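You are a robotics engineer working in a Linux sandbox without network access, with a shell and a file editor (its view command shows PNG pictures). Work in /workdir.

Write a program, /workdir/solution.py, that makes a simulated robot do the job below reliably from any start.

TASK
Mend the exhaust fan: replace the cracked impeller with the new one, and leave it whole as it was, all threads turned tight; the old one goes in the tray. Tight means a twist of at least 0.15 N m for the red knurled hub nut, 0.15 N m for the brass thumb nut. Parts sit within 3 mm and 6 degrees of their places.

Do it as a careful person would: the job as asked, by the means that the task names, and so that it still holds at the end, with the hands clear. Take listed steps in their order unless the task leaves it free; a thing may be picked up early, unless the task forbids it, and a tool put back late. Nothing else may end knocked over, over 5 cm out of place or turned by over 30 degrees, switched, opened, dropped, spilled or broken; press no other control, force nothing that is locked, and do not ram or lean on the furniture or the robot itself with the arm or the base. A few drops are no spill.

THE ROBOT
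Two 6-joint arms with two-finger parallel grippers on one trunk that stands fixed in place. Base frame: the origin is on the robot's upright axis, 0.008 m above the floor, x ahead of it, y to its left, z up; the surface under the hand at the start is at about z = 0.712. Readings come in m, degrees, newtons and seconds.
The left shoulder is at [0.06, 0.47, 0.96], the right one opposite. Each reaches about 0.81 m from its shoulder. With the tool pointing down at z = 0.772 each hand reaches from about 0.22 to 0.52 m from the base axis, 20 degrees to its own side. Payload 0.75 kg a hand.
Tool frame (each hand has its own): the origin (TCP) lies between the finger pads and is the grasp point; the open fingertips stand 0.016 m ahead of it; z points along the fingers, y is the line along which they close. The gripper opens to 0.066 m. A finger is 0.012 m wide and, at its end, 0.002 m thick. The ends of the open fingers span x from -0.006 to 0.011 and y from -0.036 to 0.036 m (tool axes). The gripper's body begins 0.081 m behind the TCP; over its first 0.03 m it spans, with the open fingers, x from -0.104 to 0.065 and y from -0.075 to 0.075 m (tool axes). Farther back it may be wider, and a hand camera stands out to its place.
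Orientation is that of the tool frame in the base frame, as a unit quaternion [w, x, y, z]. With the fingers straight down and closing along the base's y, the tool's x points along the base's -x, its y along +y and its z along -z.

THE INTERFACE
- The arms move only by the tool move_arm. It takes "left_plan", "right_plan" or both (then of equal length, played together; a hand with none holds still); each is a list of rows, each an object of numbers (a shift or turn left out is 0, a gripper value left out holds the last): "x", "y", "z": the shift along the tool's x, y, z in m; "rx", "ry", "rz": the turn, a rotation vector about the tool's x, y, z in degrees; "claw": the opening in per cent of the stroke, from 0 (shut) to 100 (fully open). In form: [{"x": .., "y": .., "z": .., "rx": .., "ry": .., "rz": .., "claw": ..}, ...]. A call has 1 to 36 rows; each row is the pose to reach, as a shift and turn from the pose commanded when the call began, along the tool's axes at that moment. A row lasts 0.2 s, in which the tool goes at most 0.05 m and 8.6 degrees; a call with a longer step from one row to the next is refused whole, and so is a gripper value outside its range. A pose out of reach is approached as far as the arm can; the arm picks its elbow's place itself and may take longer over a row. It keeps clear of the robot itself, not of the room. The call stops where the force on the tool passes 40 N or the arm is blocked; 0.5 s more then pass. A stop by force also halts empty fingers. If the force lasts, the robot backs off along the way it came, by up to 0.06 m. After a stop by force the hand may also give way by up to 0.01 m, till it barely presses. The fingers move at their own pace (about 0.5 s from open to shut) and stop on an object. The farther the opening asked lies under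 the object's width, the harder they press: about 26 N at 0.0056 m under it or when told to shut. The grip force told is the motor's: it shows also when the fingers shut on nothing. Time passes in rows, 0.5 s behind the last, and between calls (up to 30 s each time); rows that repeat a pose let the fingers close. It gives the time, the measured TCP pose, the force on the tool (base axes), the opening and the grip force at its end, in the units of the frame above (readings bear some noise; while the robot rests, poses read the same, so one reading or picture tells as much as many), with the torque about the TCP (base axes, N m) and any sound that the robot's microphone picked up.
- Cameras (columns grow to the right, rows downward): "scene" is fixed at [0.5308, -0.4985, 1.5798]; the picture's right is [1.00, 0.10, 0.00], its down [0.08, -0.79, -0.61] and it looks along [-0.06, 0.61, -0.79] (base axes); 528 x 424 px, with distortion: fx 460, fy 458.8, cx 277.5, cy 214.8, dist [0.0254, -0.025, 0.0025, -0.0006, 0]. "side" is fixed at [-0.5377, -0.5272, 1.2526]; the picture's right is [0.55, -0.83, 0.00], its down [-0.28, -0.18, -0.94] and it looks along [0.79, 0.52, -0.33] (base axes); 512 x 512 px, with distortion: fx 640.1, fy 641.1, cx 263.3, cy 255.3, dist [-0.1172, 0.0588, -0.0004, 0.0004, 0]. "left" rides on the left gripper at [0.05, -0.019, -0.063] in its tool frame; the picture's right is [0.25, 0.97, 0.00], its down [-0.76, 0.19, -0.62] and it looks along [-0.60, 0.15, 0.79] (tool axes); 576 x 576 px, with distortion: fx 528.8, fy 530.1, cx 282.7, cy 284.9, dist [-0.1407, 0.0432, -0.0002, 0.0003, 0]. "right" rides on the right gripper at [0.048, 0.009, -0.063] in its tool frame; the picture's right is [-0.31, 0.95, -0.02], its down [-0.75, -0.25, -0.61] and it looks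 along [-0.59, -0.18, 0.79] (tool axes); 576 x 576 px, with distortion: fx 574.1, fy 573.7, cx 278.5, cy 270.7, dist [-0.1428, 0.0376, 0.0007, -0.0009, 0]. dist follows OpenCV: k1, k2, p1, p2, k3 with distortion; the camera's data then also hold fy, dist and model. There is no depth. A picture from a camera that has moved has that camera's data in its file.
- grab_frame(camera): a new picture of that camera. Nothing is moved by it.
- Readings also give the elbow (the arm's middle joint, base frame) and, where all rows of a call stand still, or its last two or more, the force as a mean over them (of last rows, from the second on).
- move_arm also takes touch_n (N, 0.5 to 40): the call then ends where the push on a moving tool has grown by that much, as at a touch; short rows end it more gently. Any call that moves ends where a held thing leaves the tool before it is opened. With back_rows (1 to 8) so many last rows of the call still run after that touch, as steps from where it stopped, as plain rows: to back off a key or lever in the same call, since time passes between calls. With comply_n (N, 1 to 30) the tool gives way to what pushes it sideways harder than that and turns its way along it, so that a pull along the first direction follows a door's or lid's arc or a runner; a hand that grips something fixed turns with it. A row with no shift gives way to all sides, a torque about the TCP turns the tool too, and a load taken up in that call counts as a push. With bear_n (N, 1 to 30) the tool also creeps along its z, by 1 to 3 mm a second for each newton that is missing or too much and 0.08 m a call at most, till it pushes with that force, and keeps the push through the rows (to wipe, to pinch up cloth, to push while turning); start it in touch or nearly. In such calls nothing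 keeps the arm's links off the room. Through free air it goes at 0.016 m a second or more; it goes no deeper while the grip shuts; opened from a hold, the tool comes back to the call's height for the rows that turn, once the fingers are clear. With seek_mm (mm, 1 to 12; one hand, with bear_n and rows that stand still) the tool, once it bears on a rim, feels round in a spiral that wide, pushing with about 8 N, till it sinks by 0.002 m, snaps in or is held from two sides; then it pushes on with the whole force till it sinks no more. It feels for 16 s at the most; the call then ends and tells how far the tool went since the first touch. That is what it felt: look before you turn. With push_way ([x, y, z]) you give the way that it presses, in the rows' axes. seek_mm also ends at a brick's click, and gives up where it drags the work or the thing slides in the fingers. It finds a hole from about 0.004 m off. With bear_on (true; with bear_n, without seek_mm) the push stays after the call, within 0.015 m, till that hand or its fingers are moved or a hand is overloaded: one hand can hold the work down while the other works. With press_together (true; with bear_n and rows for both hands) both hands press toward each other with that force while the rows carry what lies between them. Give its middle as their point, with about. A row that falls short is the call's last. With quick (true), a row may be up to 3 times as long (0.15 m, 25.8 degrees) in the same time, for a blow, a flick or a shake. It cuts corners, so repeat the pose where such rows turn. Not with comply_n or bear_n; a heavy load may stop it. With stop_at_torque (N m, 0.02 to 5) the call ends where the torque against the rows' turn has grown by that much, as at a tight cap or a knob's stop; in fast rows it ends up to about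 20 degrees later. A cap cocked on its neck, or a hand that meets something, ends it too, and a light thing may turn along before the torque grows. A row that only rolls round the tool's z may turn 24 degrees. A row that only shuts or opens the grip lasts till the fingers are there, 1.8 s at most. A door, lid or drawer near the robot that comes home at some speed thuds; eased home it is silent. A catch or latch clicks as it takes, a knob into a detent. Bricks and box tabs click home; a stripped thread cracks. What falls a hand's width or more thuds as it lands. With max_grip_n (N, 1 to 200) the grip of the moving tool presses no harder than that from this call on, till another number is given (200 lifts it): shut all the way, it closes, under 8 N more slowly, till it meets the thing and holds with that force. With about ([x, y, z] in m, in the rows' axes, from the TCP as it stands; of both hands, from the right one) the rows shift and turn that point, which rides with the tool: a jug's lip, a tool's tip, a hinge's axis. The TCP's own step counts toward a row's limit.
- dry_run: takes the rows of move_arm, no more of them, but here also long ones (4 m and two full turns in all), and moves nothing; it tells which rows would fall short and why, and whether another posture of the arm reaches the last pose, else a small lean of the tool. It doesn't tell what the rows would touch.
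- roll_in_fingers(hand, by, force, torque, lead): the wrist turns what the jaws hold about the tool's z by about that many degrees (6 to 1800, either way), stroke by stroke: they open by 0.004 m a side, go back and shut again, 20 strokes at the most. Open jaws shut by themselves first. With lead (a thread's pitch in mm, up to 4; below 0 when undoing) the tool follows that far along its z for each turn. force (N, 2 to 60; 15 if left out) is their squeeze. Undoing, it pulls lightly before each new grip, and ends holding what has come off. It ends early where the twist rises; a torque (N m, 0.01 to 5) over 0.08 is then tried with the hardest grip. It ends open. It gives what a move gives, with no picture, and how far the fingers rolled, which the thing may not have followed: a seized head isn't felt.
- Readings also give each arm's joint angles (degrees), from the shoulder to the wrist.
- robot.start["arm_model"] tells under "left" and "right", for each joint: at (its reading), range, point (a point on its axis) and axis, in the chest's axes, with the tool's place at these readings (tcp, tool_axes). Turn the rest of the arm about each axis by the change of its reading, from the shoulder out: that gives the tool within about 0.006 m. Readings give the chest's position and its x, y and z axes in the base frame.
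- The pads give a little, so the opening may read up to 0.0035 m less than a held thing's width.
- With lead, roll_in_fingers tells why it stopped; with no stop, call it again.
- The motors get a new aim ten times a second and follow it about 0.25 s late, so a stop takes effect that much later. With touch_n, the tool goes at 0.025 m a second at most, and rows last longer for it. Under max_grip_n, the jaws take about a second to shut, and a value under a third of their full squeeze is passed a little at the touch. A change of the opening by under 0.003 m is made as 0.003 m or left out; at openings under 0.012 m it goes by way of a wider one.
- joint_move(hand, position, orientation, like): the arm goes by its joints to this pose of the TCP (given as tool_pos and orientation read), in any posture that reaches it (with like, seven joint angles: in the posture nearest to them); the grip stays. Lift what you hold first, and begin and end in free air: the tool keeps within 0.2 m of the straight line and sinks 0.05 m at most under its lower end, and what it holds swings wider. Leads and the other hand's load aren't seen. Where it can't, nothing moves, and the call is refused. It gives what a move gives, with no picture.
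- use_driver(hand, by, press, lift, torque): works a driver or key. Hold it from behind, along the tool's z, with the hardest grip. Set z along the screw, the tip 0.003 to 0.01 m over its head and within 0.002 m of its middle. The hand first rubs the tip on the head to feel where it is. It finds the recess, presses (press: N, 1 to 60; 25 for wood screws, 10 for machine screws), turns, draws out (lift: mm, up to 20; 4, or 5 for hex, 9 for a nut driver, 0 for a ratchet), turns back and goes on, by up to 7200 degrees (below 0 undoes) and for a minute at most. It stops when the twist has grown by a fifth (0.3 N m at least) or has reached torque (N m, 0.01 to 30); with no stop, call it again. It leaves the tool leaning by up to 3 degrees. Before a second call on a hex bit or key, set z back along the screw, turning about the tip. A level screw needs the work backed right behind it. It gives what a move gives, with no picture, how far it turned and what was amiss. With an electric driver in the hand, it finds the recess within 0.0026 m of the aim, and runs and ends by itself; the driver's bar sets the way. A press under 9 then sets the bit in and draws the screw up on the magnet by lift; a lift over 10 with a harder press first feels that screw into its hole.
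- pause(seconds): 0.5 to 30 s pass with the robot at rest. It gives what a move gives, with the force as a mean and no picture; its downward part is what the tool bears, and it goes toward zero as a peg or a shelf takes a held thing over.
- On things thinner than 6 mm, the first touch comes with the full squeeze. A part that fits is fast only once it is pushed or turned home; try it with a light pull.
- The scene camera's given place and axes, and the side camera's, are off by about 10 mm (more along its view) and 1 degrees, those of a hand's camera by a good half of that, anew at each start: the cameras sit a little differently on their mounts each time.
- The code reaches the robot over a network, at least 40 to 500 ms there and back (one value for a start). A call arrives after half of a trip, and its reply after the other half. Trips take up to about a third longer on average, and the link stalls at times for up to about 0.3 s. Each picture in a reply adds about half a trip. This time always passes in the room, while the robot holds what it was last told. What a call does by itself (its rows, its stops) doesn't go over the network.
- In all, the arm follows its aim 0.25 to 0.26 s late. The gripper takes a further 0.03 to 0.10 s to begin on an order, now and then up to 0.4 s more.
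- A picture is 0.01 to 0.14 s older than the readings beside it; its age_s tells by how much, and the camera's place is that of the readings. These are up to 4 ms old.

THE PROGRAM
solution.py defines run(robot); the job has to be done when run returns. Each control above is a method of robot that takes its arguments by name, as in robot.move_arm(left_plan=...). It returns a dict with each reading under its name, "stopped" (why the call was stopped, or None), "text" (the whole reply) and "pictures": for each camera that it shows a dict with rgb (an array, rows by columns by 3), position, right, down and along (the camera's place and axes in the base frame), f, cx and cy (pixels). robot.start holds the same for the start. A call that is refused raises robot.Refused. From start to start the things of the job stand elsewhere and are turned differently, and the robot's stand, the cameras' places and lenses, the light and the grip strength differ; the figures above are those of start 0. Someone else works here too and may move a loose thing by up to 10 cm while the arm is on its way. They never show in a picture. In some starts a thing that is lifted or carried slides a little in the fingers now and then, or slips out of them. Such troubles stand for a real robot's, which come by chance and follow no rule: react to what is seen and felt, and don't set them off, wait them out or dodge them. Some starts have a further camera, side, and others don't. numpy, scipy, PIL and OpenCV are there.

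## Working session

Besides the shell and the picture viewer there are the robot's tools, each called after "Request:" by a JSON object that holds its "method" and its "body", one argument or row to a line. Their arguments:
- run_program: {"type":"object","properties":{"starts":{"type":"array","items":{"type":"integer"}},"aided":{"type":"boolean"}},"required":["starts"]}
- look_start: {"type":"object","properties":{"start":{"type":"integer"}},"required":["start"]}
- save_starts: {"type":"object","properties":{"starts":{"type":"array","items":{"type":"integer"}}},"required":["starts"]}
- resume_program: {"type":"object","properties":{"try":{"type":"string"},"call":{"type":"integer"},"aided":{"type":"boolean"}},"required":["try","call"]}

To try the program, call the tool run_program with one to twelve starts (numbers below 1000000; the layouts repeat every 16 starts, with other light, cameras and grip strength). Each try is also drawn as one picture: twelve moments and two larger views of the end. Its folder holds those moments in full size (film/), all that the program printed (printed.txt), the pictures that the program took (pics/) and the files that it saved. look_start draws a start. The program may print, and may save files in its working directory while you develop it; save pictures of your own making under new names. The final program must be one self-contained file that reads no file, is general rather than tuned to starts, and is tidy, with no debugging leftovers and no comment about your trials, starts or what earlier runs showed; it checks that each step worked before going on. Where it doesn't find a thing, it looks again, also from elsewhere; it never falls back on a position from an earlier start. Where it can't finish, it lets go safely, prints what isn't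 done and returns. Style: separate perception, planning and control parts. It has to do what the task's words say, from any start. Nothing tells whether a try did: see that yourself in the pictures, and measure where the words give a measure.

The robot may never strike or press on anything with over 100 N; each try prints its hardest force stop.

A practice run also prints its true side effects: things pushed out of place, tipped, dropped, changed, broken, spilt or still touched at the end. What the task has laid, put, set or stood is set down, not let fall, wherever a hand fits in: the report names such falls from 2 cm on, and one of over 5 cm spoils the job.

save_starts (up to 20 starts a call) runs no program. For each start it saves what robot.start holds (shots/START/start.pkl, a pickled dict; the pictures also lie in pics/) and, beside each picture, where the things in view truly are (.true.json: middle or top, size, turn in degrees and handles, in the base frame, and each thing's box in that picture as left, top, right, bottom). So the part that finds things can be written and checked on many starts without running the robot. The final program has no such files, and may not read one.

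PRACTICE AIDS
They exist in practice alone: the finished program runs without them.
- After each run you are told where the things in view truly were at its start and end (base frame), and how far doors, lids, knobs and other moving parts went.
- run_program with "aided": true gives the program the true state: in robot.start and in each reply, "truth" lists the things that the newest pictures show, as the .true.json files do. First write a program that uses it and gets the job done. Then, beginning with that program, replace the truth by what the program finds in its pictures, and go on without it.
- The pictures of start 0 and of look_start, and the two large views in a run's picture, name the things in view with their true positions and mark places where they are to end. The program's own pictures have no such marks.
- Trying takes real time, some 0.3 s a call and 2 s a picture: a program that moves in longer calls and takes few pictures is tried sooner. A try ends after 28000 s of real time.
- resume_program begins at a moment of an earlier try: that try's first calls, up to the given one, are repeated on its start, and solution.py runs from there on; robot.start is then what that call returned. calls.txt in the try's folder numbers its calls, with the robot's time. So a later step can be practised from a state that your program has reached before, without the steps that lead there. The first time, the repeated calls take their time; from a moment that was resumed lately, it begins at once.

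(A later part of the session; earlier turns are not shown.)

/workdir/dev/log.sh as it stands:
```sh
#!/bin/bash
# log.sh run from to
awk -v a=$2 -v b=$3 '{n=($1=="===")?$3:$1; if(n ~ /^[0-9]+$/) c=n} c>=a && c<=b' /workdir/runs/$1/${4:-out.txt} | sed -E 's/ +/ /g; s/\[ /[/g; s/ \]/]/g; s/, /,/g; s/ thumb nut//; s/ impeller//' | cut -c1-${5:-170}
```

```bash
cd /workdir && cat src/f_job.py
```

```text
# ======================================================================================
# The job: looking about
# ======================================================================================

TABLE_GUESS = 0.712
SCALE_GUESS = 0.96 * MM

# Places (x, y, heading in degrees) from which the left hand sees all that the arms reach.
SURVEY = [(0.42, 0.43, -15), (0.28, 0.45, 0), (0.33, 0.31, 45), (0.42, 0.22, 95),
          (0.52, 0.30, 80), (0.42, 0.32, 15), (0.40, 0.44, -90), (0.42, 0.27, -90),
          (0.36, 0.08, -115), (0.29, 0.06, -90), (0.27, 0.15, -45), (0.27, 0.2, 5)]


class Lost(Setback):
    """A thing has to be looked for anew."""

    def __init__(self, thing, trouble="is not where it was"):
        super().__init__(f"the {thing.name} {trouble}")
        self.thing = thing


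class Askew(Setback):
    """A part is still in the fingers, but not as it should be."""

    def __init__(self, part):
        super().__init__(f"the {part.name} sits askew in the fingers")


class Lookout:
    """Moves the hand cameras about, one at a time, and keeps track of where the things are."""

    def __init__(self, robot):
        self.left, self.right = self.arms = Arm(robot, "left"), Arm(robot, "right")
        self.arm = self.left
        self.bench = self.floor = None

    @property
    def level(self):
        """The height at which a hand and its load pass over the things of the job."""
        return self.bench.table + 0.16

    def room(self, *besides):
        return Room(self.floor, self.bench.obstacles(*besides))

    def rest(self):
        goal = pointing_down(self.arm.chain.shoulder * (1, 0.9, 1) + (0.28, 0, 0.07))
        self.arm.travel(goal, goal[2, 3], None if self.arm.load else STROKE)

    def use(self, arm):
        """Lets an arm work while the other one keeps out of the way."""
        if arm is not self.arm:
            self.rest()
            self.arm = arm

    # ---- the first look round

    def survey(self):
        """Finds the fan, calibrates the left arm on it, and finds the rest and the free table."""
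        for arm in (self.right, self.left):
            self.arm = arm
            arm.anchor()
            self.rest()
        poses = [pointing_down((x, y, arm.pose[2, 3]), yaw * DEG) for x, y, yaw in SURVEY]
        self.find_fingers(poses)
        shots = [self.shot_from(pose) for pose in poses]
        self.bench = bench = self.find_fan(shots)
        views = [arm.placed(*shot) for shot in shots]
        self.floor = Floor(views, bench.table)
        self.floor.add_under(bench.fan)
        for thing in (bench.new, bench.tray):
            fit = most_agreed([fit for view in views for fit in bench.scan(view, thing)[:1]])
            if fit is None:
                raise Setback(f"the {thing.name} is not in sight")
            thing.pose = fit.pose
            self.floor.add_under(thing)

    def shot_from(self, pose):
        self.arm.move(self.arm.chain.within_reach(pose), opening=STROKE)
        return self.arm.photograph(), self.arm.joints, self.arm.opening

    def find_fingers(self, poses):
        """Finds how the camera sits on the hand, against a ground that sets off the fingers."""
        arm, fits = self.arm, []
        for pose in poses:
            arm.move(arm.chain.within_reach(pose), opening=40 * MM)
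            fits.append(find_mount(arm.photograph(), arm.mount, arm.opening))
            if fits[-1].share > 0.92:
                break
        if best_of(fits).share < 0.5:
            raise Setback("the camera does not show the fingers")
        arm.mount = best_of(fits).pose

    def find_fan(self, shots):
        """Finds the fan and its size, and with these the errors of the arm's readings."""
        arm, mount, draft = self.arm, self.arm.mount, Bench(SCALE_GUESS)
        shape, sightings = draft.assembly(), []
        for first in sorted(shots, key=lambda shot: shot[0].camera[1, 2]):
            fit = best_of(search(arm.placed(*first), shape, upright((0.4, 0.1, TABLE_GUESS)), 0.4,
                                 np.pi, 4 * DEG, 20 * MM))
            if fit.share > 0.68 and fit.count > 250:
                break
        else:
            raise Setback("the fan is not in sight")
        bearing = arm.chain.bearing(fit.pose[:3, 3])
        fan = levelled(draft.fan.turned_like(fit.pose, bearing))
        rolled = [self.shot_from(pointing_down(fan[:3, 3] + 0.23 * UP, bearing + yaw * DEG))
                  for yaw in (-125, 0, 125)]
        for shot in [first] + rolled + [shot for shot in shots if shot is not first]:
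            sighting = sight(arm.placed(*shot), shot[1], shape, fan, len(sightings) < 4)
            if sighting:
                sightings.append(sighting)
                arm.chain, arm.mount, size, fan, _ = calibrate(arm.nominal, mount, sightings, fan,
                                                               known=False)
        if len(sightings) < 4:
            raise Setback("the fan is not seen well enough")
        bench = Bench(SCALE_GUESS * size)
        bench.note(bench.fan, fan)
        bench.table = fan[2, 3]
        return bench

    def calibrate_right_arm(self):
        self.use(self.right)
        arm, fan, sightings = self.arm, self.bench.fan.pose, []
        poses = [vantage(arm.chain, fan[:3, 3], height, swing * DEG)
                 for height, swing in ((0.3, -25), (0.3, 20), (0.22, 0))]
        self.find_fingers([vantage(arm.chain, thing.pose[:3, 3], 0.3)
                           for thing in (self.bench.tray, self.bench.new)] + poses)
        mount = arm.mount
        for pose in poses:
            shot = self.shot_from(pose)
            sighting = sight(arm.placed(*shot), arm.joints, self.bench.assembly(), fan, True)
            if sighting:
                sightings.append(sighting)
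                arm.chain, arm.mount, *_ = calibrate(arm.nominal, mount, sightings, fan, known=True)
        self.use(self.left)
        if not sightings:
            raise Lost(self.bench.fan)

    # ---- keeping track

    def see(self, thing, doubt, view=None, yaw_doubt=None, height_doubt=2.5 * MM):
        """Corrects the pose of a thing that should be within about `doubt` of where it was."""
        yaw_doubt = yaw_doubt or (doubt / 0.1 if thing.period_at(thing.pose) else 1e-4)
        level = tilt_of(thing.pose) < 6 * DEG and (
            thing.on_pin or thing.pose[2, 3] < self.bench.table + 25 * MM)
        covariance = spread(doubt, (0.5 if level else 2) * DEG, yaw_doubt, min(doubt, height_doubt))
        fit = locate(view or self.arm.look(), self.bench.shape_of(thing),
                     levelled(thing.pose) if level else thing.pose, covariance, 4)
        if fit.share < 0.52 or fit.count < 10:
            raise Lost(thing)
        self.bench.note(thing, fit.pose)

    def look_past_load(self):
        """A picture of the scene; it also shows how the load sits in the fingers."""
        arm, part, view = self.arm, self.arm.load, self.arm.look()
        if not arm.holding:
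            raise Setback(f"the {part.name} has left the fingers")
        pose = arm.pose @ arm.hold
        for doubt, angle in ((1.5 * MM, 2 * DEG), (5 * MM, 10 * DEG)):
            covariance = spread(doubt, angle, angle if part.period_at(pose) else 1e-4)
            fit = locate(view, part.shape, pose, covariance, 4)
            if fit.share > (0.55 if doubt < 2 * MM else 0.5):
                arm.hold = inverse(arm.pose) @ fit.pose
                return view.without(part.shape.hulls, fit.pose)
        raise Askew(part)

    def look_at(self, target, height, swing=0.0):
        """A view of a place, from no lower than what stands round it allows."""
        if self.arm.chain.stretch(target) > WRIST_REACH + 0.1:
            self.use(min(self.arms, key=lambda arm: arm.chain.stretch(target)))
        pose = vantage(self.arm.chain, target, height, swing)
        lift = max(self.room().overlaps(pose, STROKE).max() + 25 * MM, 0)
        self.arm.travel(shifted(pose, lift * UP), self.level, STROKE)
        return self.arm.look()

    def find(self, thing):
        """Looks for a thing round where it was last seen, and then all over the table."""
        bench, last = self.bench, np.r_[thing.pose[:2, 3], self.bench.table]
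        if thing in bench.parts and self.finds_on_pin(thing):
            return
        aims = [(last, swing * DEG) for swing in (0, 70, -70)]
        for target, swing in aims + [(place, 0) for place in self.floor.samples(last)]:
            fits = bench.scan(self.look_at(target, 0.22, swing), thing)
            fit = next((fit for fit in fits if self.floor.bears(fit.pose)), None)
            if fit and self.confirms(thing, fit.pose[:3, 3]):
                return
        raise Lost(thing)

    def confirms(self, thing, position):
        """Takes a closer look at a place, and notes the thing if it is there."""
        view = self.look_at(position, 0.07 + 1.4 * thing.shape.radius)
        fits = self.bench.scan(view, thing, position)
        if fits:
            self.bench.note(thing, thing.turned_like(fits[0].pose, yaw_of(thing.pose)))
        return bool(fits)

    def finds_on_pin(self, part):
        """Looks whether a part that was last near its pin sits on it, at any height."""
        bench = self.bench
        part.on_pin = False
        if distance(part.pose, bench.above_seat(part, 0)) > 25 * MM:
            return False
        view = self.look_at(bench.above_seat(part, 0)[:3, 3], 0.11)
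        self.see(bench.fan, 4 * MM, view.without(part.shape.hulls, part.pose))
        turns = part in (bench.old, bench.new)
        covariance = spread(1.2 * MM, 2 * DEG, part.period / 5 if turns else 1e-4, part.travel / 10)
        fit = best_of(locate(view, part.shape, bench.above_seat(part, rise), covariance, 4)
                      for rise in np.linspace(0, part.travel, 6))
        rise = bench.offset(part, fit.pose)[1]
        if fit.share > 0.6 and (part is not bench.guard or rise < 3 * MM):
            if turns:
                part.seat = upright(part.seat[:3, 3], yaw_of(fit.pose) - yaw_of(bench.fan.pose))
            part.on_pin, part.pose, part.rise = True, fit.pose, rise
        return part.on_pin


# ======================================================================================
# The job: handling loose parts
# ======================================================================================

LIGHT_GRIP, CARRYING_GRIP, FULL_GRIP = 9, 20, 200


class Handler(Lookout):
    """Takes parts, carries them and sets them down."""

    def __init__(self, robot):
        super().__init__(robot)
        self.blocked = []

    def heading_for(self, arm, part, pose):
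        """From where to hold a part so that, at its pin, the camera sees much of the fan."""
        bench, bearing = self.bench, arm.chain.bearing(pose[:3, 3])
        if part is bench.guard:
            return yaw_of(part.turned_like(pose, bearing))
        if part.period:
            x, y = arm.mount[:2, 3]
            return bearing + wrap(yaw_of(pose) + np.arctan2(y, x) - bearing, part.period)
        if not part.pitch or distance(pose, bench.above_seat(part, 0)) > 10 * MM:
            return bearing
        if part is bench.hub_nut:
            return bearing + 150 * DEG
        x, y = (bench.fan.pose - pose)[:2, 3]
        return bearing + np.clip(wrap(np.arctan2(y, x) - bearing), -150 * DEG, 150 * DEG)

    def choose_grip(self, part, arm, limit, place):
        """Heading and lean for an arm to take a part and bring it to a place, if any; or None."""
        first = self.heading_for(arm, part, part.pose)
        for _, *grip in cheapest(grips(arm.chain, self.room(part), part, first, limit, place)):
            self.use(arm)
            hand = grasp(part, part.pose, *grip)
            if not any(alike(hand, other) for other in self.blocked) and arm.reaches(hand):
                return grip
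        return None

    def approach(self, part, heading, lean=0.0):
        """Brings the open fingers round a part, looking at it on the way."""
        arm = self.arm
        goal = grasp(part, part.pose, heading, lean) @ pose_of(-65 * MM * UP)
        arm.travel(goal, self.level, part.width + FINGER_PLAY)
        self.see(self.bench.fan if part.on_pin else part, 5 * MM)
        for back, doubt in ((28 * MM, 2.5 * MM), (0, 1.5 * MM)):
            goal, sag = grasp(part, part.pose, heading, lean), arm.sag.copy()
            arm.move(goal @ pose_of(-back * UP), stride=SLOW)
            if (inverse(arm.pose) @ goal)[2, 3] > back + 8 * MM:
                arm.sag = sag
                raise Stopped(f"something keeps the fingers off the {part.name}")
            self.see(part, doubt)

    def take(self, part, heading, lean=0.0):
        arm = self.arm
        arm.settle(grasp(part, part.pose, heading, lean))
        arm.grip(CARRYING_GRIP)
        arm.load, arm.hold = part, inverse(arm.pose) @ part.pose
        arm.hold[1, 3] = 0
        if not arm.holding:
            raise Setback(f"the fingers missed the {part.name}")

    def pick_up(self, part, heading, lean):
        try:
            self.approach(part, heading, lean)
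        except Stopped:
            self.blocked.append(grasp(part, part.pose, heading, lean))
            raise
        self.take(part, heading, lean)
        self.arm.move(shifted(self.arm.pose, 14 * MM * UP), stride=SLOW)

    def bring(self, goal):
        """Takes the load to a pose of the hand, no higher than what it passes demands."""
        arm, floor = self.arm, self.floor
        relief = floor.relief(self.bench.obstacles(arm.load), 22 * MM)
        points = np.r_[hand_points(), carry(arm.hold, arm.load.shape.corners)]
        way = [arm.chain.forward(joints)[0]
               for joints in [arm.joints] + arm.chain.straight_path(arm.joints, goal, 15 * MM)]
        level = max(hand[2, 3] - floor.headroom(relief, carry(hand, points)) for hand in way)
        arm.travel(goal, min(level + 16 * MM, self.level))

    def lower(self, hand):
        """Lowers the hand toward a pose until its load is borne; gives how far short it ends."""
        arm = self.arm
        stages = np.arange(8 * MM, (arm.pose - hand)[2, 3] - 8 * MM, 12 * MM)
        for height in np.r_[stages[::-1], -4 * MM, -8 * MM, -12 * MM]:
            arm.move(shifted(hand, height * UP), stride=CREEP, free=False)
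            short = (arm.pose - hand)[2, 3]
            if short - height > (7 if height > 0 else 2.5) * MM:
                break
        return short

    def let_go(self):
        arm = self.arm
        arm.load.pose = arm.pose @ arm.hold
        arm.press(0)
        arm.open(arm.load.width + FINGER_PLAY)
        arm.load = None

    def set_down(self, place):
        """Stands the load at a place, as upright as the wrist allows, and sees how it lies."""
        arm, part = self.arm, self.arm.load
        options = cheapest(landings(arm.chain, self.room(part), part, arm.hold, levelled(place)))
        pose = next((pose for _, pose in options if arm.reaches(arm.hand_for(pose))), None)
< truncated lines 321-383 >
...turn
            heading = self.heading_at_pin(guard)
            lean = least_lean(arm.chain, guard, (guard.pose, goal @ guard.seat), heading)
            self.approach(guard, heading, lean)
            arm.settle(grasp(guard, guard.pose, heading, lean))
            arm.grip(FULL_GRIP)
            start = upright(np.r_[fan.pose[:2, 3], goal[2, 3]], yaw_of(fan.pose))
            arm.move(shifted(goal @ inverse(start) @ arm.pose, 1.5 * MM * UP), stride=CREEP,
                     free=False)
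            x, y, turned = *(arm.pose - guard.pose)[:2, 3], gap(start, goal)[5]
            self.bench.note(fan, nudged(fan.pose, np.r_[x, y, 0, 0, 0, turned / 2]))
            arm.open(guard.width + 20 * MM)
            arm.move(arm.pose @ pose_of(-65 * MM * UP), stride=SLOW)
            self.see(fan, 5 * MM, yaw_doubt=6 * DEG + abs(turned) / 5)
        raise Setback("the fan does not slide where it should")

    # ---- nuts

    @contextmanager
    def leaning_on(self, nut, force, depth):
        """Grips a nut and leans on it, so that the fan does not turn along with it."""
        self.arm.grip(force)
        self.arm.press(depth)
        yield
        self.arm.press(0)
        self.arm.open(nut.width + 12 * MM)

    def wind_back(self, nut, sense):
        """Rolls the open fingers round a nut to the start of a stroke, and sees how high it is."""
        arm, bench = self.arm, self.bench
        sunk = (grasp(nut, nut.pose, 0) - arm.pose)[2, 3]
        if sunk > 2 * MM:
            arm.move(shifted(arm.pose, sunk * UP), stride=SLOW)
        arm.roll_to(-sense * ROLL_LIMIT)
        self.see(nut, 1.5 * MM)
        x, y, nut.rise = (nut.pose - bench.above_seat(nut, 0))[:3, 3]
        bench.note(bench.fan, shifted(bench.fan.pose, (x, y, 0)))
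        arm.settle(grasp(nut, nut.pose, yaw_of(arm.pose)), 1.2 * MM)
        return nut.rise

    def loosens(self, nut, push):
        """Gives a nut a first turn while leaning on it; tells whether it resists no more."""
        arm = self.arm
        with self.leaning_on(nut, FULL_GRIP, push * arm.chain.give(arm.pose)):
            arm.roll(-25 * DEG)
            return arm.twist > -TIGHT

    def unscrew(self, nut):
        """Turns a nut off, stroke by stroke, until it climbs no more, and notes how far."""
        arm, rises = self.arm, [self.wind_back(nut, -1)]
        if not any(self.loosens(nut, push) for push in (19, 26)):
            raise Lost(self.bench.fan, f"turns along with the {nut.name}")
        while nut.climbs(rises):
            arm.grip(LIGHT_GRIP)
            arm.roll_to(-ROLL_LIMIT, nut.pitch)
            arm.open(nut.width + 12 * MM)
            rises.append(self.wind_back(nut, -1))
        seated = rises[0] if rises[0] < 1.5 * MM else 0
        nut.thread = max(np.mean(rises[-2:]) - seated, nut.thread)
        if nut.thread < 2.5 * nut.pitch:
            raise Setback(f"the {nut.name} does not come loose")
        nut.engaged = 0.0

    def draws_in(self, nut):
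        """Turns a held nut on, as far as the wrist goes; tells whether the thread drew it down."""
        arm = self.arm
        arm.press(FIRM_PRESS)
        start, height, nut.on_pin = arm.joints[5], arm.pose[2, 3], True
        arm.roll_to(ROLL_LIMIT, nut.pitch)
        if height - arm.pose[2, 3] > 0.55 * nut.pitch:
            nut.engaged = nut.pitch * (start - arm.joints[5]) / (2 * np.pi)
        else:
            arm.roll_to(-start, nut.pitch)
            nut.on_pin = False
        return nut.on_pin

    def runs_down(self, nut):
        """Turns a nut on lightly to about half a turn short of its seat; tells whether it ran."""
        rises = [self.wind_back(nut, +1)]
        while (left := nut.free_run) > 0.25 * nut.pitch:
            stroke = min(2 * np.pi * left / nut.pitch, 2 * ROLL_LIMIT)
            with self.leaning_on(nut, LIGHT_GRIP, LIGHT_PRESS):
                self.arm.roll_to(stroke - ROLL_LIMIT, nut.pitch)
            rises.append(self.wind_back(nut, +1))
            nut.engaged += rises[-2] - rises[-1]
            stuck = len(rises) > 2 and rises[-3] - nut.rise < 0.6 * nut.pitch
            if stuck or left < nut.pitch:
                break
        return min(rises) < 3.5 * MM

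    def tightens(self, nut):
        """Turns a nut home in small steps; tells whether the wrist felt it get tight."""
        arm = self.arm
        for _ in range(5):
            twists = np.zeros(2)
            with self.leaning_on(nut, FULL_GRIP, FIRM_PRESS):
                while (np.sort(twists)[-2] < 1.85 * TIGHT and sum(twists > TIGHT) < 10
                       and arm.joints[5] > 4 * DEG - ROLL_LIMIT):
                    arm.roll((3 if twists[-1] > 0.8 * TIGHT else 10) * DEG, nut.pitch)
                    twists = np.r_[twists, arm.twist]
            if (twist := np.sort(twists)[-2]) > 1.6 * TIGHT:
                print(f"The {nut.name} is tightened with {twist:.2f} N m.")
                return True
            self.wind_back(nut, +1)
        return False

    # ---- off the pins and onto them

    def offset_from_seat(self, doubt, height_doubt=0.3 * MM, yaw_doubt=0.25 * DEG):
        """How far the load is beside its pin and above its seat, both seen in one picture."""
        arm, bench = self.arm, self.bench
        self.see(bench.fan, doubt, self.look_past_load(), yaw_doubt, height_doubt)
        return bench.offset(arm.load, arm.pose @ arm.hold)

    def unscrewing(self, hand):
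        """The hand's pose, turned back a little if it holds a nut, lest the thread catch."""
        return hand @ upright((0, 0, 0), -12 * DEG * bool(self.arm.load.pitch))

    def pull_off(self, part):
        """Undoes a part and draws it off its pin, making sure that the fan stays down."""
        arm, heading = self.arm, self.heading_at_pin(part)
        bearing = arm.chain.bearing(part.pose[:3, 3])
        if part.screwed_on:
            self.approach(part, bearing)
            self.unscrew(part)
            self.take(part, yaw_of(arm.pose))
            arm.roll_to(wrap(bearing - heading))
        else:
            self.approach(part, heading)
            self.take(part, yaw_of(arm.pose))
            part.engaged = part.travel
        start, lift = arm.pose, 14 * MM
        goal = self.unscrewing(start)
        part.on_pin = False
        while part.rise < part.travel + 3 * MM:
            goal, rise = shifted(goal, lift * UP), part.rise
            arm.move(goal, stride=CREEP, free=False)
            with suppress(Lost):
                rise = self.offset_from_seat(2.5 * MM, 2.5 * MM, 1.5 * DEG)[1]
            if rise < part.rise + 4 * MM:
                arm.move(shifted(start, -2 * MM * UP), stride=CREEP, free=False)
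                part.on_pin, part.engaged = True, part.travel
                raise Lost(part, "does not come off its pin")
            part.rise, lift = rise, part.travel - rise + 12 * MM

    def over_pin(self, rise):
        """The hand's pose with its load at a height above the seat."""
        arm, part = self.arm, self.arm.load
        pose = self.bench.above_seat(part, rise)
        yaw = yaw_of(pose) + self.heading_at_pin(part) - yaw_of(arm.hand_for(pose))
        return arm.hand_for(part.turned_like(pose, yaw))

    def thread_on(self, part):
        """Lines up the held part with its pin, feels for it, and lets the part go on it."""
        arm = self.arm
        self.bring(self.over_pin(part.travel + 20 * MM))
        self.offset_from_seat(4 * MM, 1.2 * MM, 1 * DEG)
        for attempt in range(8):
            arm.move(self.unscrewing(self.over_pin(part.travel + 9 * MM)), stride=SLOW,
                     free=not attempt)
            self.offset_from_seat(2 * MM)
            if part.pitch and not arm.runs_true:
                raise Askew(part)
            aside = np.r_[0.4 * MM * around(2.4 * attempt), 0, 0, 0.15 * DEG * (-1) ** attempt]
            if self.enters(part, nudged(self.over_pin(part.travel), np.sqrt(attempt) * aside)):
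                part.on_pin = True
                self.let_go()
                return
            arm.press(-3 * MM)
        raise Setback(f"the {part.name} does not go on its pin")

    def enters(self, part, on_top):
        """Sets the load on the top of its pin and on down; tells whether it went."""
        arm = self.arm
        arm.touch_down(on_top, 3 * MM, abs(part.holes).max())
        part.engaged = 0.0
        play = min(part.travel - part.thread, 5 * MM)
        if play > 2 * MM:
            arm.move(shifted(on_top, -play * UP), stride=CREEP, free=False)
        beside, part.rise = self.offset_from_seat(1.5 * MM)
        sunk = part.travel - part.rise > 1.5 * MM + beside
        if part.pitch:
            return beside < 1.6 * MM and self.draws_in(part) or sunk
        if not sunk or self.lower(self.over_pin(0)) > 12 * MM:
            return False
        part.rise = 0.0
        return len(part.holes) == 1 or self.offset_from_seat(1.5 * MM)[1] < part.travel / 2

    def sits_home(self, part):
        arm, bench = self.arm, self.bench
        above = shifted(arm.pose, 40 * MM * UP)
        arm.move(above, pointing_down(above[:3, 3], self.heading_at_pin(part)), stride=SLOW)
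        view = arm.look()
        self.see(part, 2.5 * MM, view)
        pose = part.pose
        with suppress(Lost):
            self.see(bench.fan, 2.5 * MM, view.without(part.shape.hulls, pose), 2 * DEG, 1.2 * MM)
        rise = (pose - bench.above_seat(part, 0))[2, 3]
        part.rise = 0.0 if rise < (3.3 if part.pitch else 2.5) * MM else rise
        return not part.rise

    def remove(self, part):
        """Takes a part off the fan and parks it on the table."""
        self.use(self.left)
        bench = self.bench
        if part is bench.old and part.on_pin:
            self.find(part)
        if part.on_pin:
            places = plan_parking(self.floor, self.arm.chain, bench, bench.fan.pose)
            place = places[part] if places else self.place_for(part, self.arm)
            self.pull_off(part)
            self.set_down(place)
        elif distance(part.pose, bench.fan.pose) < 60 * MM + part.shape.radius:
            place = self.place_for(part, self.left)
            self.carry_over(part, self.make_ready(part, self.left, np.inf, place), place)

    def fit(self, part):
        """Puts a part on its pin and makes sure that it sits home, and tight if it is a nut."""
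        if part.on_pin:
            self.use(self.left)
            self.approach(part, self.heading_at_pin(part))
            part.engaged = part.thread - self.bench.offset(part, part.pose)[1]
        else:
            self.pick_up(part, *self.make_ready(part, self.left, (2 if part.pitch else 20) * DEG))
            self.thread_on(part)
        fast = not part.pitch or self.runs_down(part) and self.tightens(part)
        if not (self.sits_home(part) and fast):
            self.pull_off(part)
            raise Setback(f"the {part.name} does not go home")


# ======================================================================================
# The job: its steps
# ======================================================================================

TRIES = 8

# Besides setbacks, a picture or a pose on which the arithmetic fails is worth another try.
TROUBLES = (Setback, ValueError, IndexError, cv2.error)


class Job(Fitter):
    """The steps of the repair, and what to do when one of them goes wrong."""

    def __init__(self, robot):
        super().__init__(robot)
        self.home = None
        self.missing = []

    def steps(self):
        yield "find the things", self.survey
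        bench = self.bench
        yield "get the right hand's bearings", self.calibrate_right_arm
        yield "bring the fan within reach", self.draw_near
        for part in bench.fasteners + [bench.old]:
            yield f"take off the {part.name}", partial(self.remove, part)
            if part is bench.guard:
                yield "see how the blades stand", self.note_blades
        yield "fit the new impeller", partial(self.fit, bench.new)
        yield "lay the cracked impeller in the tray", self.discard_old
        for part in reversed(bench.fasteners):
            yield f"fit the {part.name}", partial(self.fit, part)
        yield "slide the fan back", partial(self.slide_fan, self.home, 20 * MM)

    def draw_near(self):
        if self.home is None:
            self.home = self.bench.fan.pose
        self.slide_fan(workplace(self.left.chain, self.bench), 6 * MM)

    def note_blades(self):
        """Notes how the old impeller is turned; the new one will be fitted alike."""
        self.find(self.bench.old)
        self.bench.new.seat = self.bench.old.seat

    def discard_old(self):
        bench, old, tray = self.bench, self.bench.old, self.bench.tray
        if not bench.in_tray(old.pose) or tilt_of(old.pose) > 6 * DEG:
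            arm = self.left if gets_to(self.left.chain, old, tray.pose, 21 * DEG) else self.right
            self.carry_over(old, self.make_ready(old, arm, LEAN_LIMIT, tray.pose), tray.pose)
        self.find(tray)
        if not bench.in_tray(old.pose):
            raise Lost(old)

    def attempt(self, step):
        """Does a step; after a setback it sorts things out and starts the step again."""
        for earlier in range(TRIES):
            try:
                if earlier:
                    self.withdraw()
                while self.missing:
                    self.find(self.missing[-1])
                    self.missing.pop()
                step()
                return True
            except TROUBLES as trouble:
                print(f"Setback: {trouble}.")
                if isinstance(trouble, Lost):
                    self.miss(trouble.thing)
        self.missing.clear()
        return False

    def miss(self, thing):
        if thing not in self.missing:
            self.missing.append(thing)

    def withdraw(self):
        """Frees the hand and lifts it; a load is left on its pin or set down on the table."""
        arm, part = self.arm, self.arm.load
        if part and not arm.holding:
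            self.miss(part)
        if part and (part.on_pin or not arm.holding):
            self.let_go()
        if not arm.load:
            arm.open(max(arm.opening, 44 * MM))
        if self.bench:
            arm.travel(shifted(arm.pose, max(self.level - arm.pose[2, 3], 0) * UP), self.level)
        arm.anchor()
        if arm.load:
            self.set_down(self.place_for(part, arm))

    def finish(self):
        """Takes the hands away, with nothing in them."""
        for _ in range(TRIES):
            with suppress(*TROUBLES):
                self.withdraw()
                self.rest()
                return


def run(robot):
    job = Job(robot)
    steps = job.steps()
    for name, step in steps:
        if not job.attempt(step):
            later = [name for name, _ in steps] if job.bench else ["the whole repair"]
            print("Not done:", "; ".join([name] + later))
            break
    else:
        print("The fan is mended.")
    job.finish()
```

```bash
cd /workdir && sed -n 315,390p src/f_job.py; cat dev/l.sh dev/c.sh; ls runs/043_start140; cat runs/043_start140/printed.txt | tail -30 | cut -c1-200
```

```text
    def set_down(self, place):
        """Stands the load at a place, as upright as the wrist allows, and sees how it lies."""
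        arm, part = self.arm, self.arm.load
        options = cheapest(landings(arm.chain, self.room(part), part, arm.hold, levelled(place)))
        pose = next((pose for _, pose in options if arm.reaches(arm.hand_for(pose))), None)
        if pose is None:
            raise Setback(f"there is no way to set the {part.name} down")
        self.bring(shifted(arm.hand_for(pose), 12 * MM * UP))
        with suppress(Askew):
            self.look_past_load()
        self.lower(arm.hand_for(pose))
        self.let_go()
        arm.move(arm.pose @ pose_of(-35 * MM * UP), stride=SLOW)
        if tilt_of(pose) < 5 * DEG:
            self.see(part, 3 * MM)
        elif not self.confirms(part, place[:3, 3]):
            raise Lost(part)

    def place_for(self, part, *arms):
        place = open_place(self.floor, self.bench, part, {arm.chain for arm in arms})
        if place is None:
            raise Setback(f"there is no room for the {part.name}")
        return place

    def carry_over(self, part, grip, place):
        """Moves a part to a place on the table or in the tray."""
        if self.bench.in_tray(place):
            arm = self.arm
            self.find(self.bench.tray)
            self.use(arm)
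            place = shifted(self.bench.tray.pose, TRAY_FLOOR * MM * UP)
        self.pick_up(part, *grip)
        self.set_down(place)

    def make_ready(self, part, arm, limit, goal=None):
        """Rights a part or passes it on until the arm can take it within a limit of slant."""
        for _ in range(6):
            if grip := self.choose_grip(part, arm, limit, goal):
                return grip
            for helper in sorted(self.arms, key=lambda helper: helper is not arm):
                place = self.place_for(part, helper, arm)
                if grip := self.choose_grip(part, helper, np.inf, place):
                    self.carry_over(part, grip, place)
                    break
        raise Lost(part, "cannot be taken as it lies")


# ======================================================================================
# The job: working on the fan
# ======================================================================================

LIGHT_PRESS, FIRM_PRESS = 2 * MM, 4.5 * MM
TIGHT = 0.15


class Fitter(Handler):
    """Takes parts off the fan and puts them on, with the left hand."""

    def heading_at_pin(self, part):
        return self.heading_for(self.arm, part, self.bench.above_seat(part, 0))

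    def slide_fan(self, goal, tolerance):
        """Slides the whole fan over the table by the guard's knob."""
        self.use(self.left)
        arm, fan, guard = self.arm, self.bench.fan, self.bench.guard
        for _ in range(3):
            if distance(fan.pose, goal) < tolerance and abs(gap(fan.pose, goal)[5]) < 20 * DEG:
                return
            heading = self.heading_at_pin(guard)
            lean = least_lean(arm.chain, guard, (guard.pose, goal @ guard.seat), heading)
            self.approach(guard, heading, lean)
            arm.settle(grasp(guard, guard.pose, heading, lean))
            arm.grip(FULL_GRIP)
            start = upright(np.r_[fan.pose[:2, 3], goal[2, 3]], yaw_of(fan.pose))
            arm.move(shifted(goal @ inverse(start) @ arm.pose, 1.5 * MM * UP), stride=CREEP,
#!/bin/bash
/workdir/dev/log.sh $1 $2 $3 | grep -vE " settle${4:+|$4}" | sed -E 's/\[[-0-9. ]*\] ([01]\.[0-9]*\/)/\1/; s/(moved \[[^]]*\]) \[[^]]*\]/\1/' | cut -c1-160
#!/bin/bash
/workdir/dev/log.sh $1 $2 $3 calls.log 300 | grep -v picture | sed -E "s/np.float64//g; s/move_ . t[0-9/]* //; s/'//g; s/[()]//g"
calls.log
calls.txt
film
film.png
floor.png
moves.pkl
out.txt
own
pics
printed.txt
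solution.py
state_117_361.8.pkl
state_128_390.8.pkl
state_129_392.1.pkl
state_208_551.7.pkl
state_291_725.2.pkl
state_313_766.8.pkl
state_316_774.3.pkl
state_391_921.5.pkl
state_413_961.8.pkl
state_436_1008.3.pkl
state_462_1060.5.pkl
state_493_1127.3.pkl
state_534_1204.4.pkl
state_627_1368.4.pkl
state_654_1419.2.pkl
state_761_1605.3.pkl
views.pkl
```

```bash
cd /workdir && cat src/d_planning.py
```

```text
# ======================================================================================
# Planning
# ======================================================================================

LINK_LENGTH, HAND_LENGTH = 0.3, 0.2
ELBOW_CRANK = 11.3 * DEG
WRIST_REACH = 0.588
TRUNK_FRONT, TRUNK_END = 0.25, 0.57
CLUTTER = 0.14
ROLL_LIMIT = 166 * DEG
LEAN_LIMIT = 36 * DEG
FINGER_PLAY = 14 * MM


class Kinematics:
    """One arm's chain of six joints, given at the joint angles `home`."""

    def __init__(self, home, points, axes, tool):
        self.home, self.points, self.axes, self.tool = home, points, axes, tool
        self.shoulder = points[1]

    def corrected(self, offsets, shift):
        """The chain whose joints stand off their readings, and whose foot is shifted."""
        return Kinematics(self.home - offsets, self.points + shift, self.axes,
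                          shifted(self.tool, shift))

    def forward(self, joints):
        """The tool's pose and its Jacobian."""
        pose, points, axes = np.eye(4), [], []
        for angle, point, axis in zip(joints - self.home, self.points, self.axes):
            points.append(carry(pose, point))
            axes.append(pose[:3, :3] @ axis)
            rotation = turn(axis * angle)
            pose = pose @ pose_of(point - rotation @ point, rotation)
        pose = pose @ self.tool
        return pose, np.c_[np.cross(axes, pose[:3, 3] - np.array(points)), axes].T

    def solve(self, pose, joints):
        """The joint angles for a pose, starting from nearby ones."""
        for _ in range(40):
            reached, jacobian = self.forward(joints)
            step = np.linalg.solve(jacobian.T @ jacobian + 1e-6 * np.eye(6),
                                   jacobian.T @ gap(reached, pose))
            joints = joints + step / max(1, abs(step).max() / 0.3)
            if abs(step).max() < 1e-4:
                break
        return joints

    def swung(self, joints, drop):
        """The joint angles after the shoulder alone has lowered the hand by `drop`."""
        return joints - np.eye(6)[1] * drop / self.forward(joints)[1][2, 1]

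    def slack(self, joints):
        """Middle and half width of the band in which a joint's aim may lie without moving it."""
        pose = self.forward(joints)[0]
        reach = self.stretch(pose[:3, 3] - 0.6 * HAND_LENGTH * pose[:3, 2])
        middle = np.array([0, 0.1 - 3.2 * reach, -0.2, 0, 0, 0])
        half = np.array([0.13, 0.55 + reach, 0.33, 0.15, 0.22, 0.2])
        return middle * DEG, half * DEG

    def give(self, pose):
        """How far the hand gives way to each newton from below."""
        return 3.1 * MM * self.stretch(pose[:3, 3]) ** 2

    def bearing(self, position):
        x, y = (position - self.shoulder)[:2]
        return np.arctan2(y, x)

    def stretch(self, position):
        return np.linalg.norm((position - self.shoulder)[:2])

    def spare_reach(self, pose):
        return WRIST_REACH - np.linalg.norm(carry(pose, -HAND_LENGTH * UP) - self.shoulder)

    def posture(self, pose):
        """The arm's bearing, and the angles of upper arm and forearm from the vertical."""
        wrist = carry(pose, -HAND_LENGTH * UP)
        span = np.linalg.norm(wrist - self.shoulder)
        elevation = np.arcsin((wrist - self.shoulder)[2] / span)
        half_elbow = np.arcsin(min(span / (2 * LINK_LENGTH), 1))
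        return self.bearing(wrist), half_elbow - elevation - ELBOW_CRANK, half_elbow + elevation

    def wrist_bend(self, pose):
        """How far the hand is bent down from the forearm; at 0 the wrist would flip over."""
        bearing, _, forearm = self.posture(pose)
        return forearm - np.arctan2(pose[:3, 2] @ around(bearing), -pose[2, 2])

    def elbow_tucked_in(self, pose):
        """The pose, pushed outward until the upper arm does not swing back toward a side wall."""
        while True:
            bearing, upper_arm, _ = self.posture(pose)
            if LINK_LENGTH * np.sin(-upper_arm) * abs(np.sin(bearing)) < 20 * MM:
                return pose
            pose = shifted(pose, 2 * MM * around(bearing))

    def within_reach(self, pose):
        """The pose, drawn toward the shoulder as far as the arm's length demands."""
        for _ in range(4):
            outward = around(self.bearing(pose[:3, 3]))
            pose = shifted(pose, min(self.spare_reach(pose), 0) * outward)
        return pose

    def straight_path(self, joints, goal, stride):
        """Joint angles along a straight line; the hand rolls the way that its range allows."""
        start, limit = self.forward(joints)[0], 1.03 * ROLL_LIMIT
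        roll = np.clip(wrap(self.solve(goal, joints)[5]), -limit, limit) - joints[5]
        whole = gap(start, goal @ upright((0, 0, 0), roll))
        angle = np.linalg.norm(whole[3:] - roll * start[:3, 2])
        count = int(np.ceil(max(np.linalg.norm(whole[:3]) / stride, angle / (6.5 * DEG), 1)))
        path = []
        for share in np.arange(1, count + 1) / count:
            pose = nudged(start, share * whole) @ upright((0, 0, 0), -share * roll)
            joints = self.solve(self.elbow_tucked_in(pose), joints)
            path.append(joints)
        return path


def vantage(chain, target, height, swing=0.0):
    """A pose of the hand from which its camera sees the target and what is round it."""
    heading = chain.bearing(target) + swing
    position = target + height * (UP - 0.6 * around(heading))
    position[:2] = np.clip(position[:2], (TRUNK_FRONT, -0.45), (np.inf, 0.45))
    position = chain.elbow_tucked_in(chain.within_reach(pointing_down(position)))[:3, 3]
    x, y, _ = target - position + 0.02 * around(heading)
    return pointing_down(position, np.arctan2(y, x))


def grasp(part, pose, heading, lean=0.0):
    """The hand's pose to hold a part, the fingers leaning toward the heading.

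    A nut is held on the axis that the hand rolls about, other parts in the middle of the pads.
    """
    pads = np.array([(0.4 if part.pitch else 2) * MM, 0, FINGER_TIP - 5 * MM])
    middle = carry(pose, (part.tips + 5 * MM) * UP) + 4 * MM * abs(np.sin(lean)) * UP
    return pointing_down(middle, heading) @ pose_of(rotation=turn((0, -lean, 0))) @ pose_of(-pads)


def alike(hand, other):
    return distance(hand, other) < 20 * MM and np.linalg.norm(gap(hand, other)[3:]) < 14 * DEG


def slant_of(hold):
    """How far the fingers have to lean for a part that is held this way to stand upright."""
    return np.arctan2(-hold[0, 2], -hold[2, 2])


def gets_to(chain, part, place, slant):
    """Whether the arm is long enough to stand a part that it holds at a slant at a place."""
    lean = min(max(slant, -0.8 * slant), LEAN_LIMIT)
    return chain.spare_reach(grasp(part, place, chain.bearing(place[:3, 3]), lean)) > 10 * MM


def least_lean(chain, part, poses, heading):
    """The smallest lean of the fingers with which the arm gets to a part in all these poses."""
    for lean in np.arange(0, 25, 3) * DEG:
        if all(chain.spare_reach(grasp(part, pose, heading, lean)) > 8 * MM for pose in poses):
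            break
    return lean


def headings(chain, pose, first, step):
    """The headings, in steps from the first, to which the wrist rolls at a pose, with costs."""
    bearing = chain.bearing(pose[:3, 3])
    rolls = wrap(first - bearing + step * np.arange(round(2 * np.pi / step)))
    return [(bearing + roll, 0.05 * abs(roll)) for roll in rolls if abs(roll) < 155 * DEG]


def grips(chain, room, part, first, limit, place):
    """Yields cost, heading and lean of the ways to take a part with a slant within the limit.

    With a place, only those with which the arm can set the part down there.
    """
    x, y, _ = part.pose[:3, 2]
    steps = (np.arctan2(y, x), np.pi) if on_edge(part.pose) else (first, part.period or 30 * DEG)
    for (heading, cost), lean in product(headings(chain, part.pose, *steps),
                                         ladder(LEAN_LIMIT, 3 * DEG)):
        hand = grasp(part, part.pose, heading, lean)
        slant = slant_of(inverse(hand) @ part.pose)
        if abs(slant) < limit and (place is None or gets_to(chain, part, place, slant)):
            yield cost + abs(slant) + room.cost(chain, hand, part), heading, lean


def landings(chain, room, part, hold, place):
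    """Yields the cost and the part's pose for the ways to set a held part down at a place."""
    slant = slant_of(hold)
    for lean in np.r_[np.clip(slant, -LEAN_LIMIT, LEAN_LIMIT), ladder(LEAN_LIMIT, 6 * DEG)]:
        hand = place[:3, :3] @ (turn((0, lean - slant, 0)) @ hold[:3, :3]).T
        oblong = part.period == np.pi
        steps = (yaw_of(hand), np.pi) if oblong else (chain.bearing(place[:3, 3]), 30 * DEG)
        for heading, cost in headings(chain, place, *steps):
            rotation = turn(UP * (heading - yaw_of(hand))) @ hand @ hold[:3, :3]
            pose = part.shape.laid(place[:3, 3], rotation)
            yield cost + 2 * abs(lean - slant) + room.cost(chain, pose @ inverse(hold), part), pose


def cheapest(options):
    """The feasible ones of options that begin with their cost, cheapest first."""
    return sorted((option for option in options if np.isfinite(option[0])),
                  key=lambda option: option[0])[:60]


def workplace(chain, bench):
    """The fan's pose nearest to its present one where the hand can roll upright on each nut."""
    inward = -around(chain.bearing(bench.far_nut.pose[:3, 3]))
    lacking = -chain.spare_reach(grasp(bench.far_nut, bench.far_nut.pose, 0))
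    cramped = TRUNK_FRONT + 25 * MM - bench.near_nut.pose[0, 3]
    if lacking > -6 * MM:
        return shifted(bench.fan.pose, inward * (lacking + 16 * MM))
    return shifted(bench.fan.pose, (cramped + 10 * MM if cramped > 0 else 0, 0, 0))


class Floor:
    """A map of the table top: where it is known to be, and where there is room on it."""

    CELL = 4.5 * MM

    def __init__(self, views, height):
        x, y = np.meshgrid(np.arange(0.12, 0.8, self.CELL / 3),
                           np.arange(-0.45, 0.85, self.CELL / 3), indexing="ij")
        points = np.stack([x, y, np.full_like(x, height)], -1)
        self.points = points[::3, ::3]
        bare = np.uint8(bare_table(views, points)[::3, ::3])
        for operation in (cv2.MORPH_OPEN, cv2.MORPH_CLOSE):
            bare = cv2.morphologyEx(bare, operation, self.disc(18 * MM))
        self.table = bare

    def disc(self, radius):
        return disc(radius / self.CELL)

    def cells(self, points):
        return np.int32(np.round((points - self.points[0, 0])[:, 1::-1] / self.CELL))

    def footprint(self, shape, pose, margin):
        mask = np.zeros_like(self.table)
        for hull in shape.hulls:
            cv2.fillConvexPoly(mask, cv2.convexHull(self.cells(carry(pose, hull))), 1)
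        return cv2.dilate(mask, self.disc(margin))

    def add_under(self, thing):
        self.table |= self.footprint(thing.shape, thing.pose, 35 * MM)

    def distances(self, position):
        return np.linalg.norm((self.points - position)[..., :2], axis=-1)

    @cached_property
    def low(self):
        """Where nothing tall and unknown stands; the robot's own side of the table is open."""
        table = cv2.morphologyEx(self.table, cv2.MORPH_CLOSE, self.disc(35 * MM))
        in_front = (table.cumsum(0) == 0) & table.any(0)
        return table | in_front & (self.points[..., 0] < 0.36)

    @cached_property
    def wall(self):
        """A relief of the wall that may stand just past the table's left end."""
        past = cv2.dilate(self.low, self.disc(36 * MM))[:, ::-1].cumsum(1)[:, ::-1] == 0
        return np.where(past & (self.points[..., 1] > TRUNK_END), np.inf, 0)

    def roomy(self):
        """Where the hand keeps clear of all that may be tall."""
        return cv2.erode(self.low, self.disc(0.1)) > 0

    def bears(self, pose):
        """Whether a thing in that pose would lie on or near the open table."""
        return self.distances(pose[:3, 3])[self.table > 0].min() < 40 * MM

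    def samples(self, near):
        """Places spread over the table, the nearest to a position first."""
        wide = cv2.dilate(self.table, self.disc(30 * MM))[14::28, 14::28] > 0
        return sorted(self.points[14::28, 14::28][wide], key=lambda at: np.linalg.norm(at - near))

    def relief(self, taken, margin, clutter=CLUTTER):
        """The heights to keep above, with a margin round each (shape, pose) taken."""
        heights = np.float32(self.points[..., 2] + clutter * (1 - self.low))
        hulls = [carry(pose, hull) for shape, pose in taken for hull in shape.hulls]
        for hull in sorted(hulls, key=lambda hull: hull[:, 2].max()):
            cv2.fillConvexPoly(heights, cv2.convexHull(self.cells(hull)), hull[:, 2].max())
        return cv2.dilate(heights, self.disc(margin))

    def headroom(self, relief, points):
        columns, rows = np.clip(self.cells(points), 0, np.array(relief.shape[::-1]) - 1).T
        return (points[:, 2] - relief[rows, columns]).min()

    def spot(self, shape, yaws, taken, costs, margin):
        """Cost and pose of the best place for a shape, clear of each (shape, pose) taken."""
        free = cv2.erode(self.table, self.disc(22 * MM))
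        for other, pose in taken:
            free &= 1 - self.footprint(other, pose, 0)
        half, options = round(0.15 / self.CELL), []
        for yaw in yaws:
            own = self.footprint(shape, upright(self.points[half, half], yaw), margin)
            fitting = np.where(cv2.erode(free, own[:2 * half + 1, :2 * half + 1]), costs, np.inf)
            cell = np.unravel_index(fitting.argmin(), fitting.shape)
            options.append((fitting[cell], upright(self.points[cell], yaw)))
        return min(options, key=lambda option: option[0])


class Room:
    """Judges how well a hand keeps clear of the known things, and of where others may stand."""

    def __init__(self, floor, obstacles):
        self.floor = floor
        self.known = floor.relief(obstacles, floor.CELL, clutter=0)
        self.unknown = floor.relief([], floor.CELL)

    def overlaps(self, hand, opening):
        """How deep the hand dips into either, on its way in along the fingers."""
        backs = np.outer((0, 30 * MM, 60 * MM), UP)
        body, fingers = (carry(hand, np.concatenate([points - back for back in backs]))
                         for points in (hand_points(), np.concatenate(finger_hulls(opening))))
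        return -np.array([self.floor.headroom(self.known, np.r_[body, fingers]),
                          self.floor.headroom(self.unknown, body)])

    def cost(self, chain, hand, part):
        if (chain.spare_reach(hand) < 4 * MM or chain.wrist_bend(hand) < 11 * DEG
                or self.floor.headroom(self.floor.wall, carry(hand, hand_points())) < 0):
            return np.inf
        known, unknown = self.overlaps(hand, part.width + FINGER_PLAY).clip(0)
        if known > 10 * MM or unknown > 78 * MM:
            return np.inf
        return (known / 0.008) ** 2 + (unknown / 0.1) ** 3


def spot_for(floor, part, taken, costs, margin):
    """Cost and pose of the best place for a part; an impeller may be turned any way there."""
    if part.period == np.pi:
        return floor.spot(part.shape, np.arange(-90, 31, 30) * DEG, taken, costs, margin)
    return floor.spot(solid(part.shape.radius, 0, 0), [0], taken, costs, margin)


def plan_parking(floor, chain, bench, fan_pose):
    """A place for each part that is on the fan, as far apart as the room allows; else None."""
    from_shoulder = floor.distances(chain.shoulder)
    from_fan = floor.distances(fan_pose[:3, 3])
    handy = (floor.roomy() & (floor.points[..., 0] > TRUNK_FRONT + 0.04)
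             & (from_shoulder < WRIST_REACH - 0.025) & (from_fan > 0.13))
    stretch = np.where(handy, 0.5 * abs(from_shoulder - 0.4), np.inf)
    order = (bench.guard, bench.old, bench.near_nut, bench.far_nut, bench.hub_nut, bench.collar)
    for margin in np.array([34, 28, 22, 16, 10]) * MM:
        taken = [(thing.shape, thing.pose) for thing in bench.standing()]
        taken += [(bench.fan.shape, fan_pose), (solid(0.11, 0, 0), bench.new.pose)]
        places = {}
        for part in (part for part in order if part.on_pin):
            large = bool(part.period)
            costs = stretch + abs(from_fan - (0.32 if large else 0))
            cost, places[part] = spot_for(floor, part, taken, costs, margin / (2 if large else 1))
            if np.isinf(cost):
                break
            taken.append((part.shape.repeated(6 if part is bench.old else 1), places[part]))
        else:
            return places
    return None


def open_place(floor, bench, part, chains):
    """An open place for a part within easy reach of these arms; the empty tray may serve."""
    reach = np.max([floor.distances(chain.shoulder) for chain in chains], 0)
    costs = ((reach - 0.35) / 0.25) ** 4
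    options = []
    if len(chains) > 1 and not bench.in_tray(bench.old.pose) and part is not bench.guard:
        cell = floor.distances(bench.tray.pose[:3, 3]).argmin()
        options.append((costs.flat[cell] + 0.1, bench.tray.pose))
    costs = np.where(floor.points[..., 0] > TRUNK_FRONT, costs + 0.1 * ~floor.roomy(), np.inf)
    for margin in np.array([9, 25, 45, 70, 100]) * MM:
        if part.shape.radius + margin < 0.14:
            cost, place = spot_for(floor, part, bench.obstacles(part), costs, margin)
            options.append((cost - 2 * margin, place))
    return next((place for _, place in cheapest(options)), None)
```

```bash
cd /workdir && dev/l.sh 043_start140 761 900 | head -90
```

```text
=== STEP 761 fit the near (2324s)
761 grip near l None
762 grip near l [-1. -36.]
762 pick_up l near -1 -36
762 approach l near -1 -36
765 see near [0.1 0.6 -1.] 0.91/83 
767 see near [-0.3 -0.2 -0.2] 0.85/74 
769 see near [-0. -0.3 -0.4] 0.92/73 
769 take l near -1 -36
772 set_down l [403.5 535.5 712.2]
775 held [0. -0.5 0.] 0.93/62 w22.3 F[-1.6 0.5 -1.] T[404,531,722] y154 t108
775 lower l [402.6 533.4 734.6]
776 moved [1.5 -1.8 1.7] F [-0.7 -1.5 4.5]
777 moved [2.9 -1.1 5.2] F [-5.5 -1.6 12.8]
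777 let_go l
782 scan near [409 545 723] t89 0.81/63 T[407,528,707] y161 t90
782 grip near l None
783 grip near l [71. 36.]
783 pick_up l near 71 36
783 approach l near 71 36
785 see near [0.5 -1.3 -0.3] 0.81/62 T[407,528,707] y161 t90
787 see near [-0.1 0.6 -0.5] 0.78/60 T[407,528,707] y161 t90
789 see near [-0.1 -0.5 0.2] 0.72/55 T[407,528,707] y161 t90
789 take l near 71 36
791 set_down l [403.5 535.5 712.2]
794 held [-0.1 0.1 -0.1] 0.78/40 w22.3 F[0.7 -0.4 -1.3] T[403,531,728] y79 t162
794 lower l [410.1 536.8 734.2]
795 moved [-0. 0.9 0.] F [1.5 -0.2 -0.4]
796 moved [0.6 1.7 2.3] F [1.9 1.7 3.]
797 moved [1.2 1.5 5.5] F [-3.1 -0.7 4.5]
797 let_go l
802 scan near [405 536 728] t179 0.90/81 
802 grip near l None
803 grip near l [11. -36.]
803 pick_up l near 11 -36
803 approach l near 11 -36
805 see near [-0.1 1.3 -1.3] 0.86/78 
807 see near [-0.1 -0.2 -0.3] 0.77/68 
809 see near [-0.2 -0.4 -0.4] 0.82/66 
809 take l near 11 -36
811 set_down l [403.5 535.5 712.2]
814 held [-0. -0.1 -0.1] 0.93/56 w22.3 F[-0.6 -0.3 -0.6] T[405,531,722] y153 t108
814 lower l [402.6 532.8 734.8]
815 moved [0.9 -0.2 1.9] F [-1.7 0.5 1.]
816 moved [2.8 0.4 5.3] F [-4.1 -1.7 9.8]
816 let_go l
821 scan near [410 547 723] t89 0.86/67 T[407,530,707] y160 t90
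821 grip near l None
822 grip near l [70. 36.]
822 pick_up l near 70 36
822 approach l near 70 36
824 see near [0.6 -1.6 0.] 0.86/66 T[407,530,707] y160 t90
826 see near [-0.3 0.6 -0.5] 0.79/61 T[407,530,707] y160 t90
828 see near [-0. -0.5 -0.1] 0.76/57 T[407,530,707] y160 t90
828 take l near 70 36
830 set_down l [403.5 535.5 712.2]
833 held [0.5 0.1 -0.4] 0.80/40 w22.3 F[4.6 -0.1 -1.4] T[403,530,727] y79 t162
833 lower l [410.5 536.9 735.7]
834 moved [-0.7 0.3 0.2] F [-0.8 -0.4 -1.2]
835 moved [-0.3 0.2 2.2] F [-0.9 0.3 0.1]
836 moved [0.7 0.1 5.6] F [-1.3 0. 4.8]
836 let_go l
841 scan near [403 535 728] t178 0.97/87 T[405,530,712] y77 t180
841 grip near l None
842 grip near l [11. -36.]
842 pick_up l near 11 -36
842 approach l near 11 -36
844 see near [0. 1.2 -1.4] 0.88/80 T[405,530,712] y77 t180
846 see near [-0.2 -0.2 -0.2] 0.80/70 T[405,530,712] y77 t180
848 see near [-0.3 -0.5 -0.2] 0.84/67 T[405,530,712] y77 t180
848 take l near 11 -36
850 set_down l [403.5 535.5 712.2]
853 held [0.1 0.1 0.] 0.94/61 w22.3 F[0. 0.9 -1.5] T[405,533,722] y153 t108
853 lower l [402.4 532.2 735.1]
854 moved [-0.2 -0.6 1.8] F [-1. -0.7 2.7]
855 moved [0.4 0.1 4.8] F [-5.6 -1.7 13.3]
855 let_go l
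860 scan near [404 540 719] t45 0.81/60 T[405,529,707] y161 t90
860 grip near l None
861 grip near l [69. 36.]
861 pick_up l near 69 36
861 approach l near 69 36
863 see near [2.5 -1. -1.] 0.68/48 T[405,529,707] y161 t90
865 see near [0.2 0.5 -0.9] 0.65/46 T[405,529,707] y161 t90
867 see near [0. 1. -0.4] 0.60/42 T[405,529,707] y161 t90
867 take l near 69 36
873 set_down l [403.5 535.5 712.2]
876 held [0.6 0.1 -0.1] 0.76/41 w22.3 F[0.6 0.5 -0.8] T[406,530,720] y80 t147
876 lower l [409.8 537.8 736.3]
877 moved [1.5 -0. 3.2] F [-0.6 -0.6 3.2]
```

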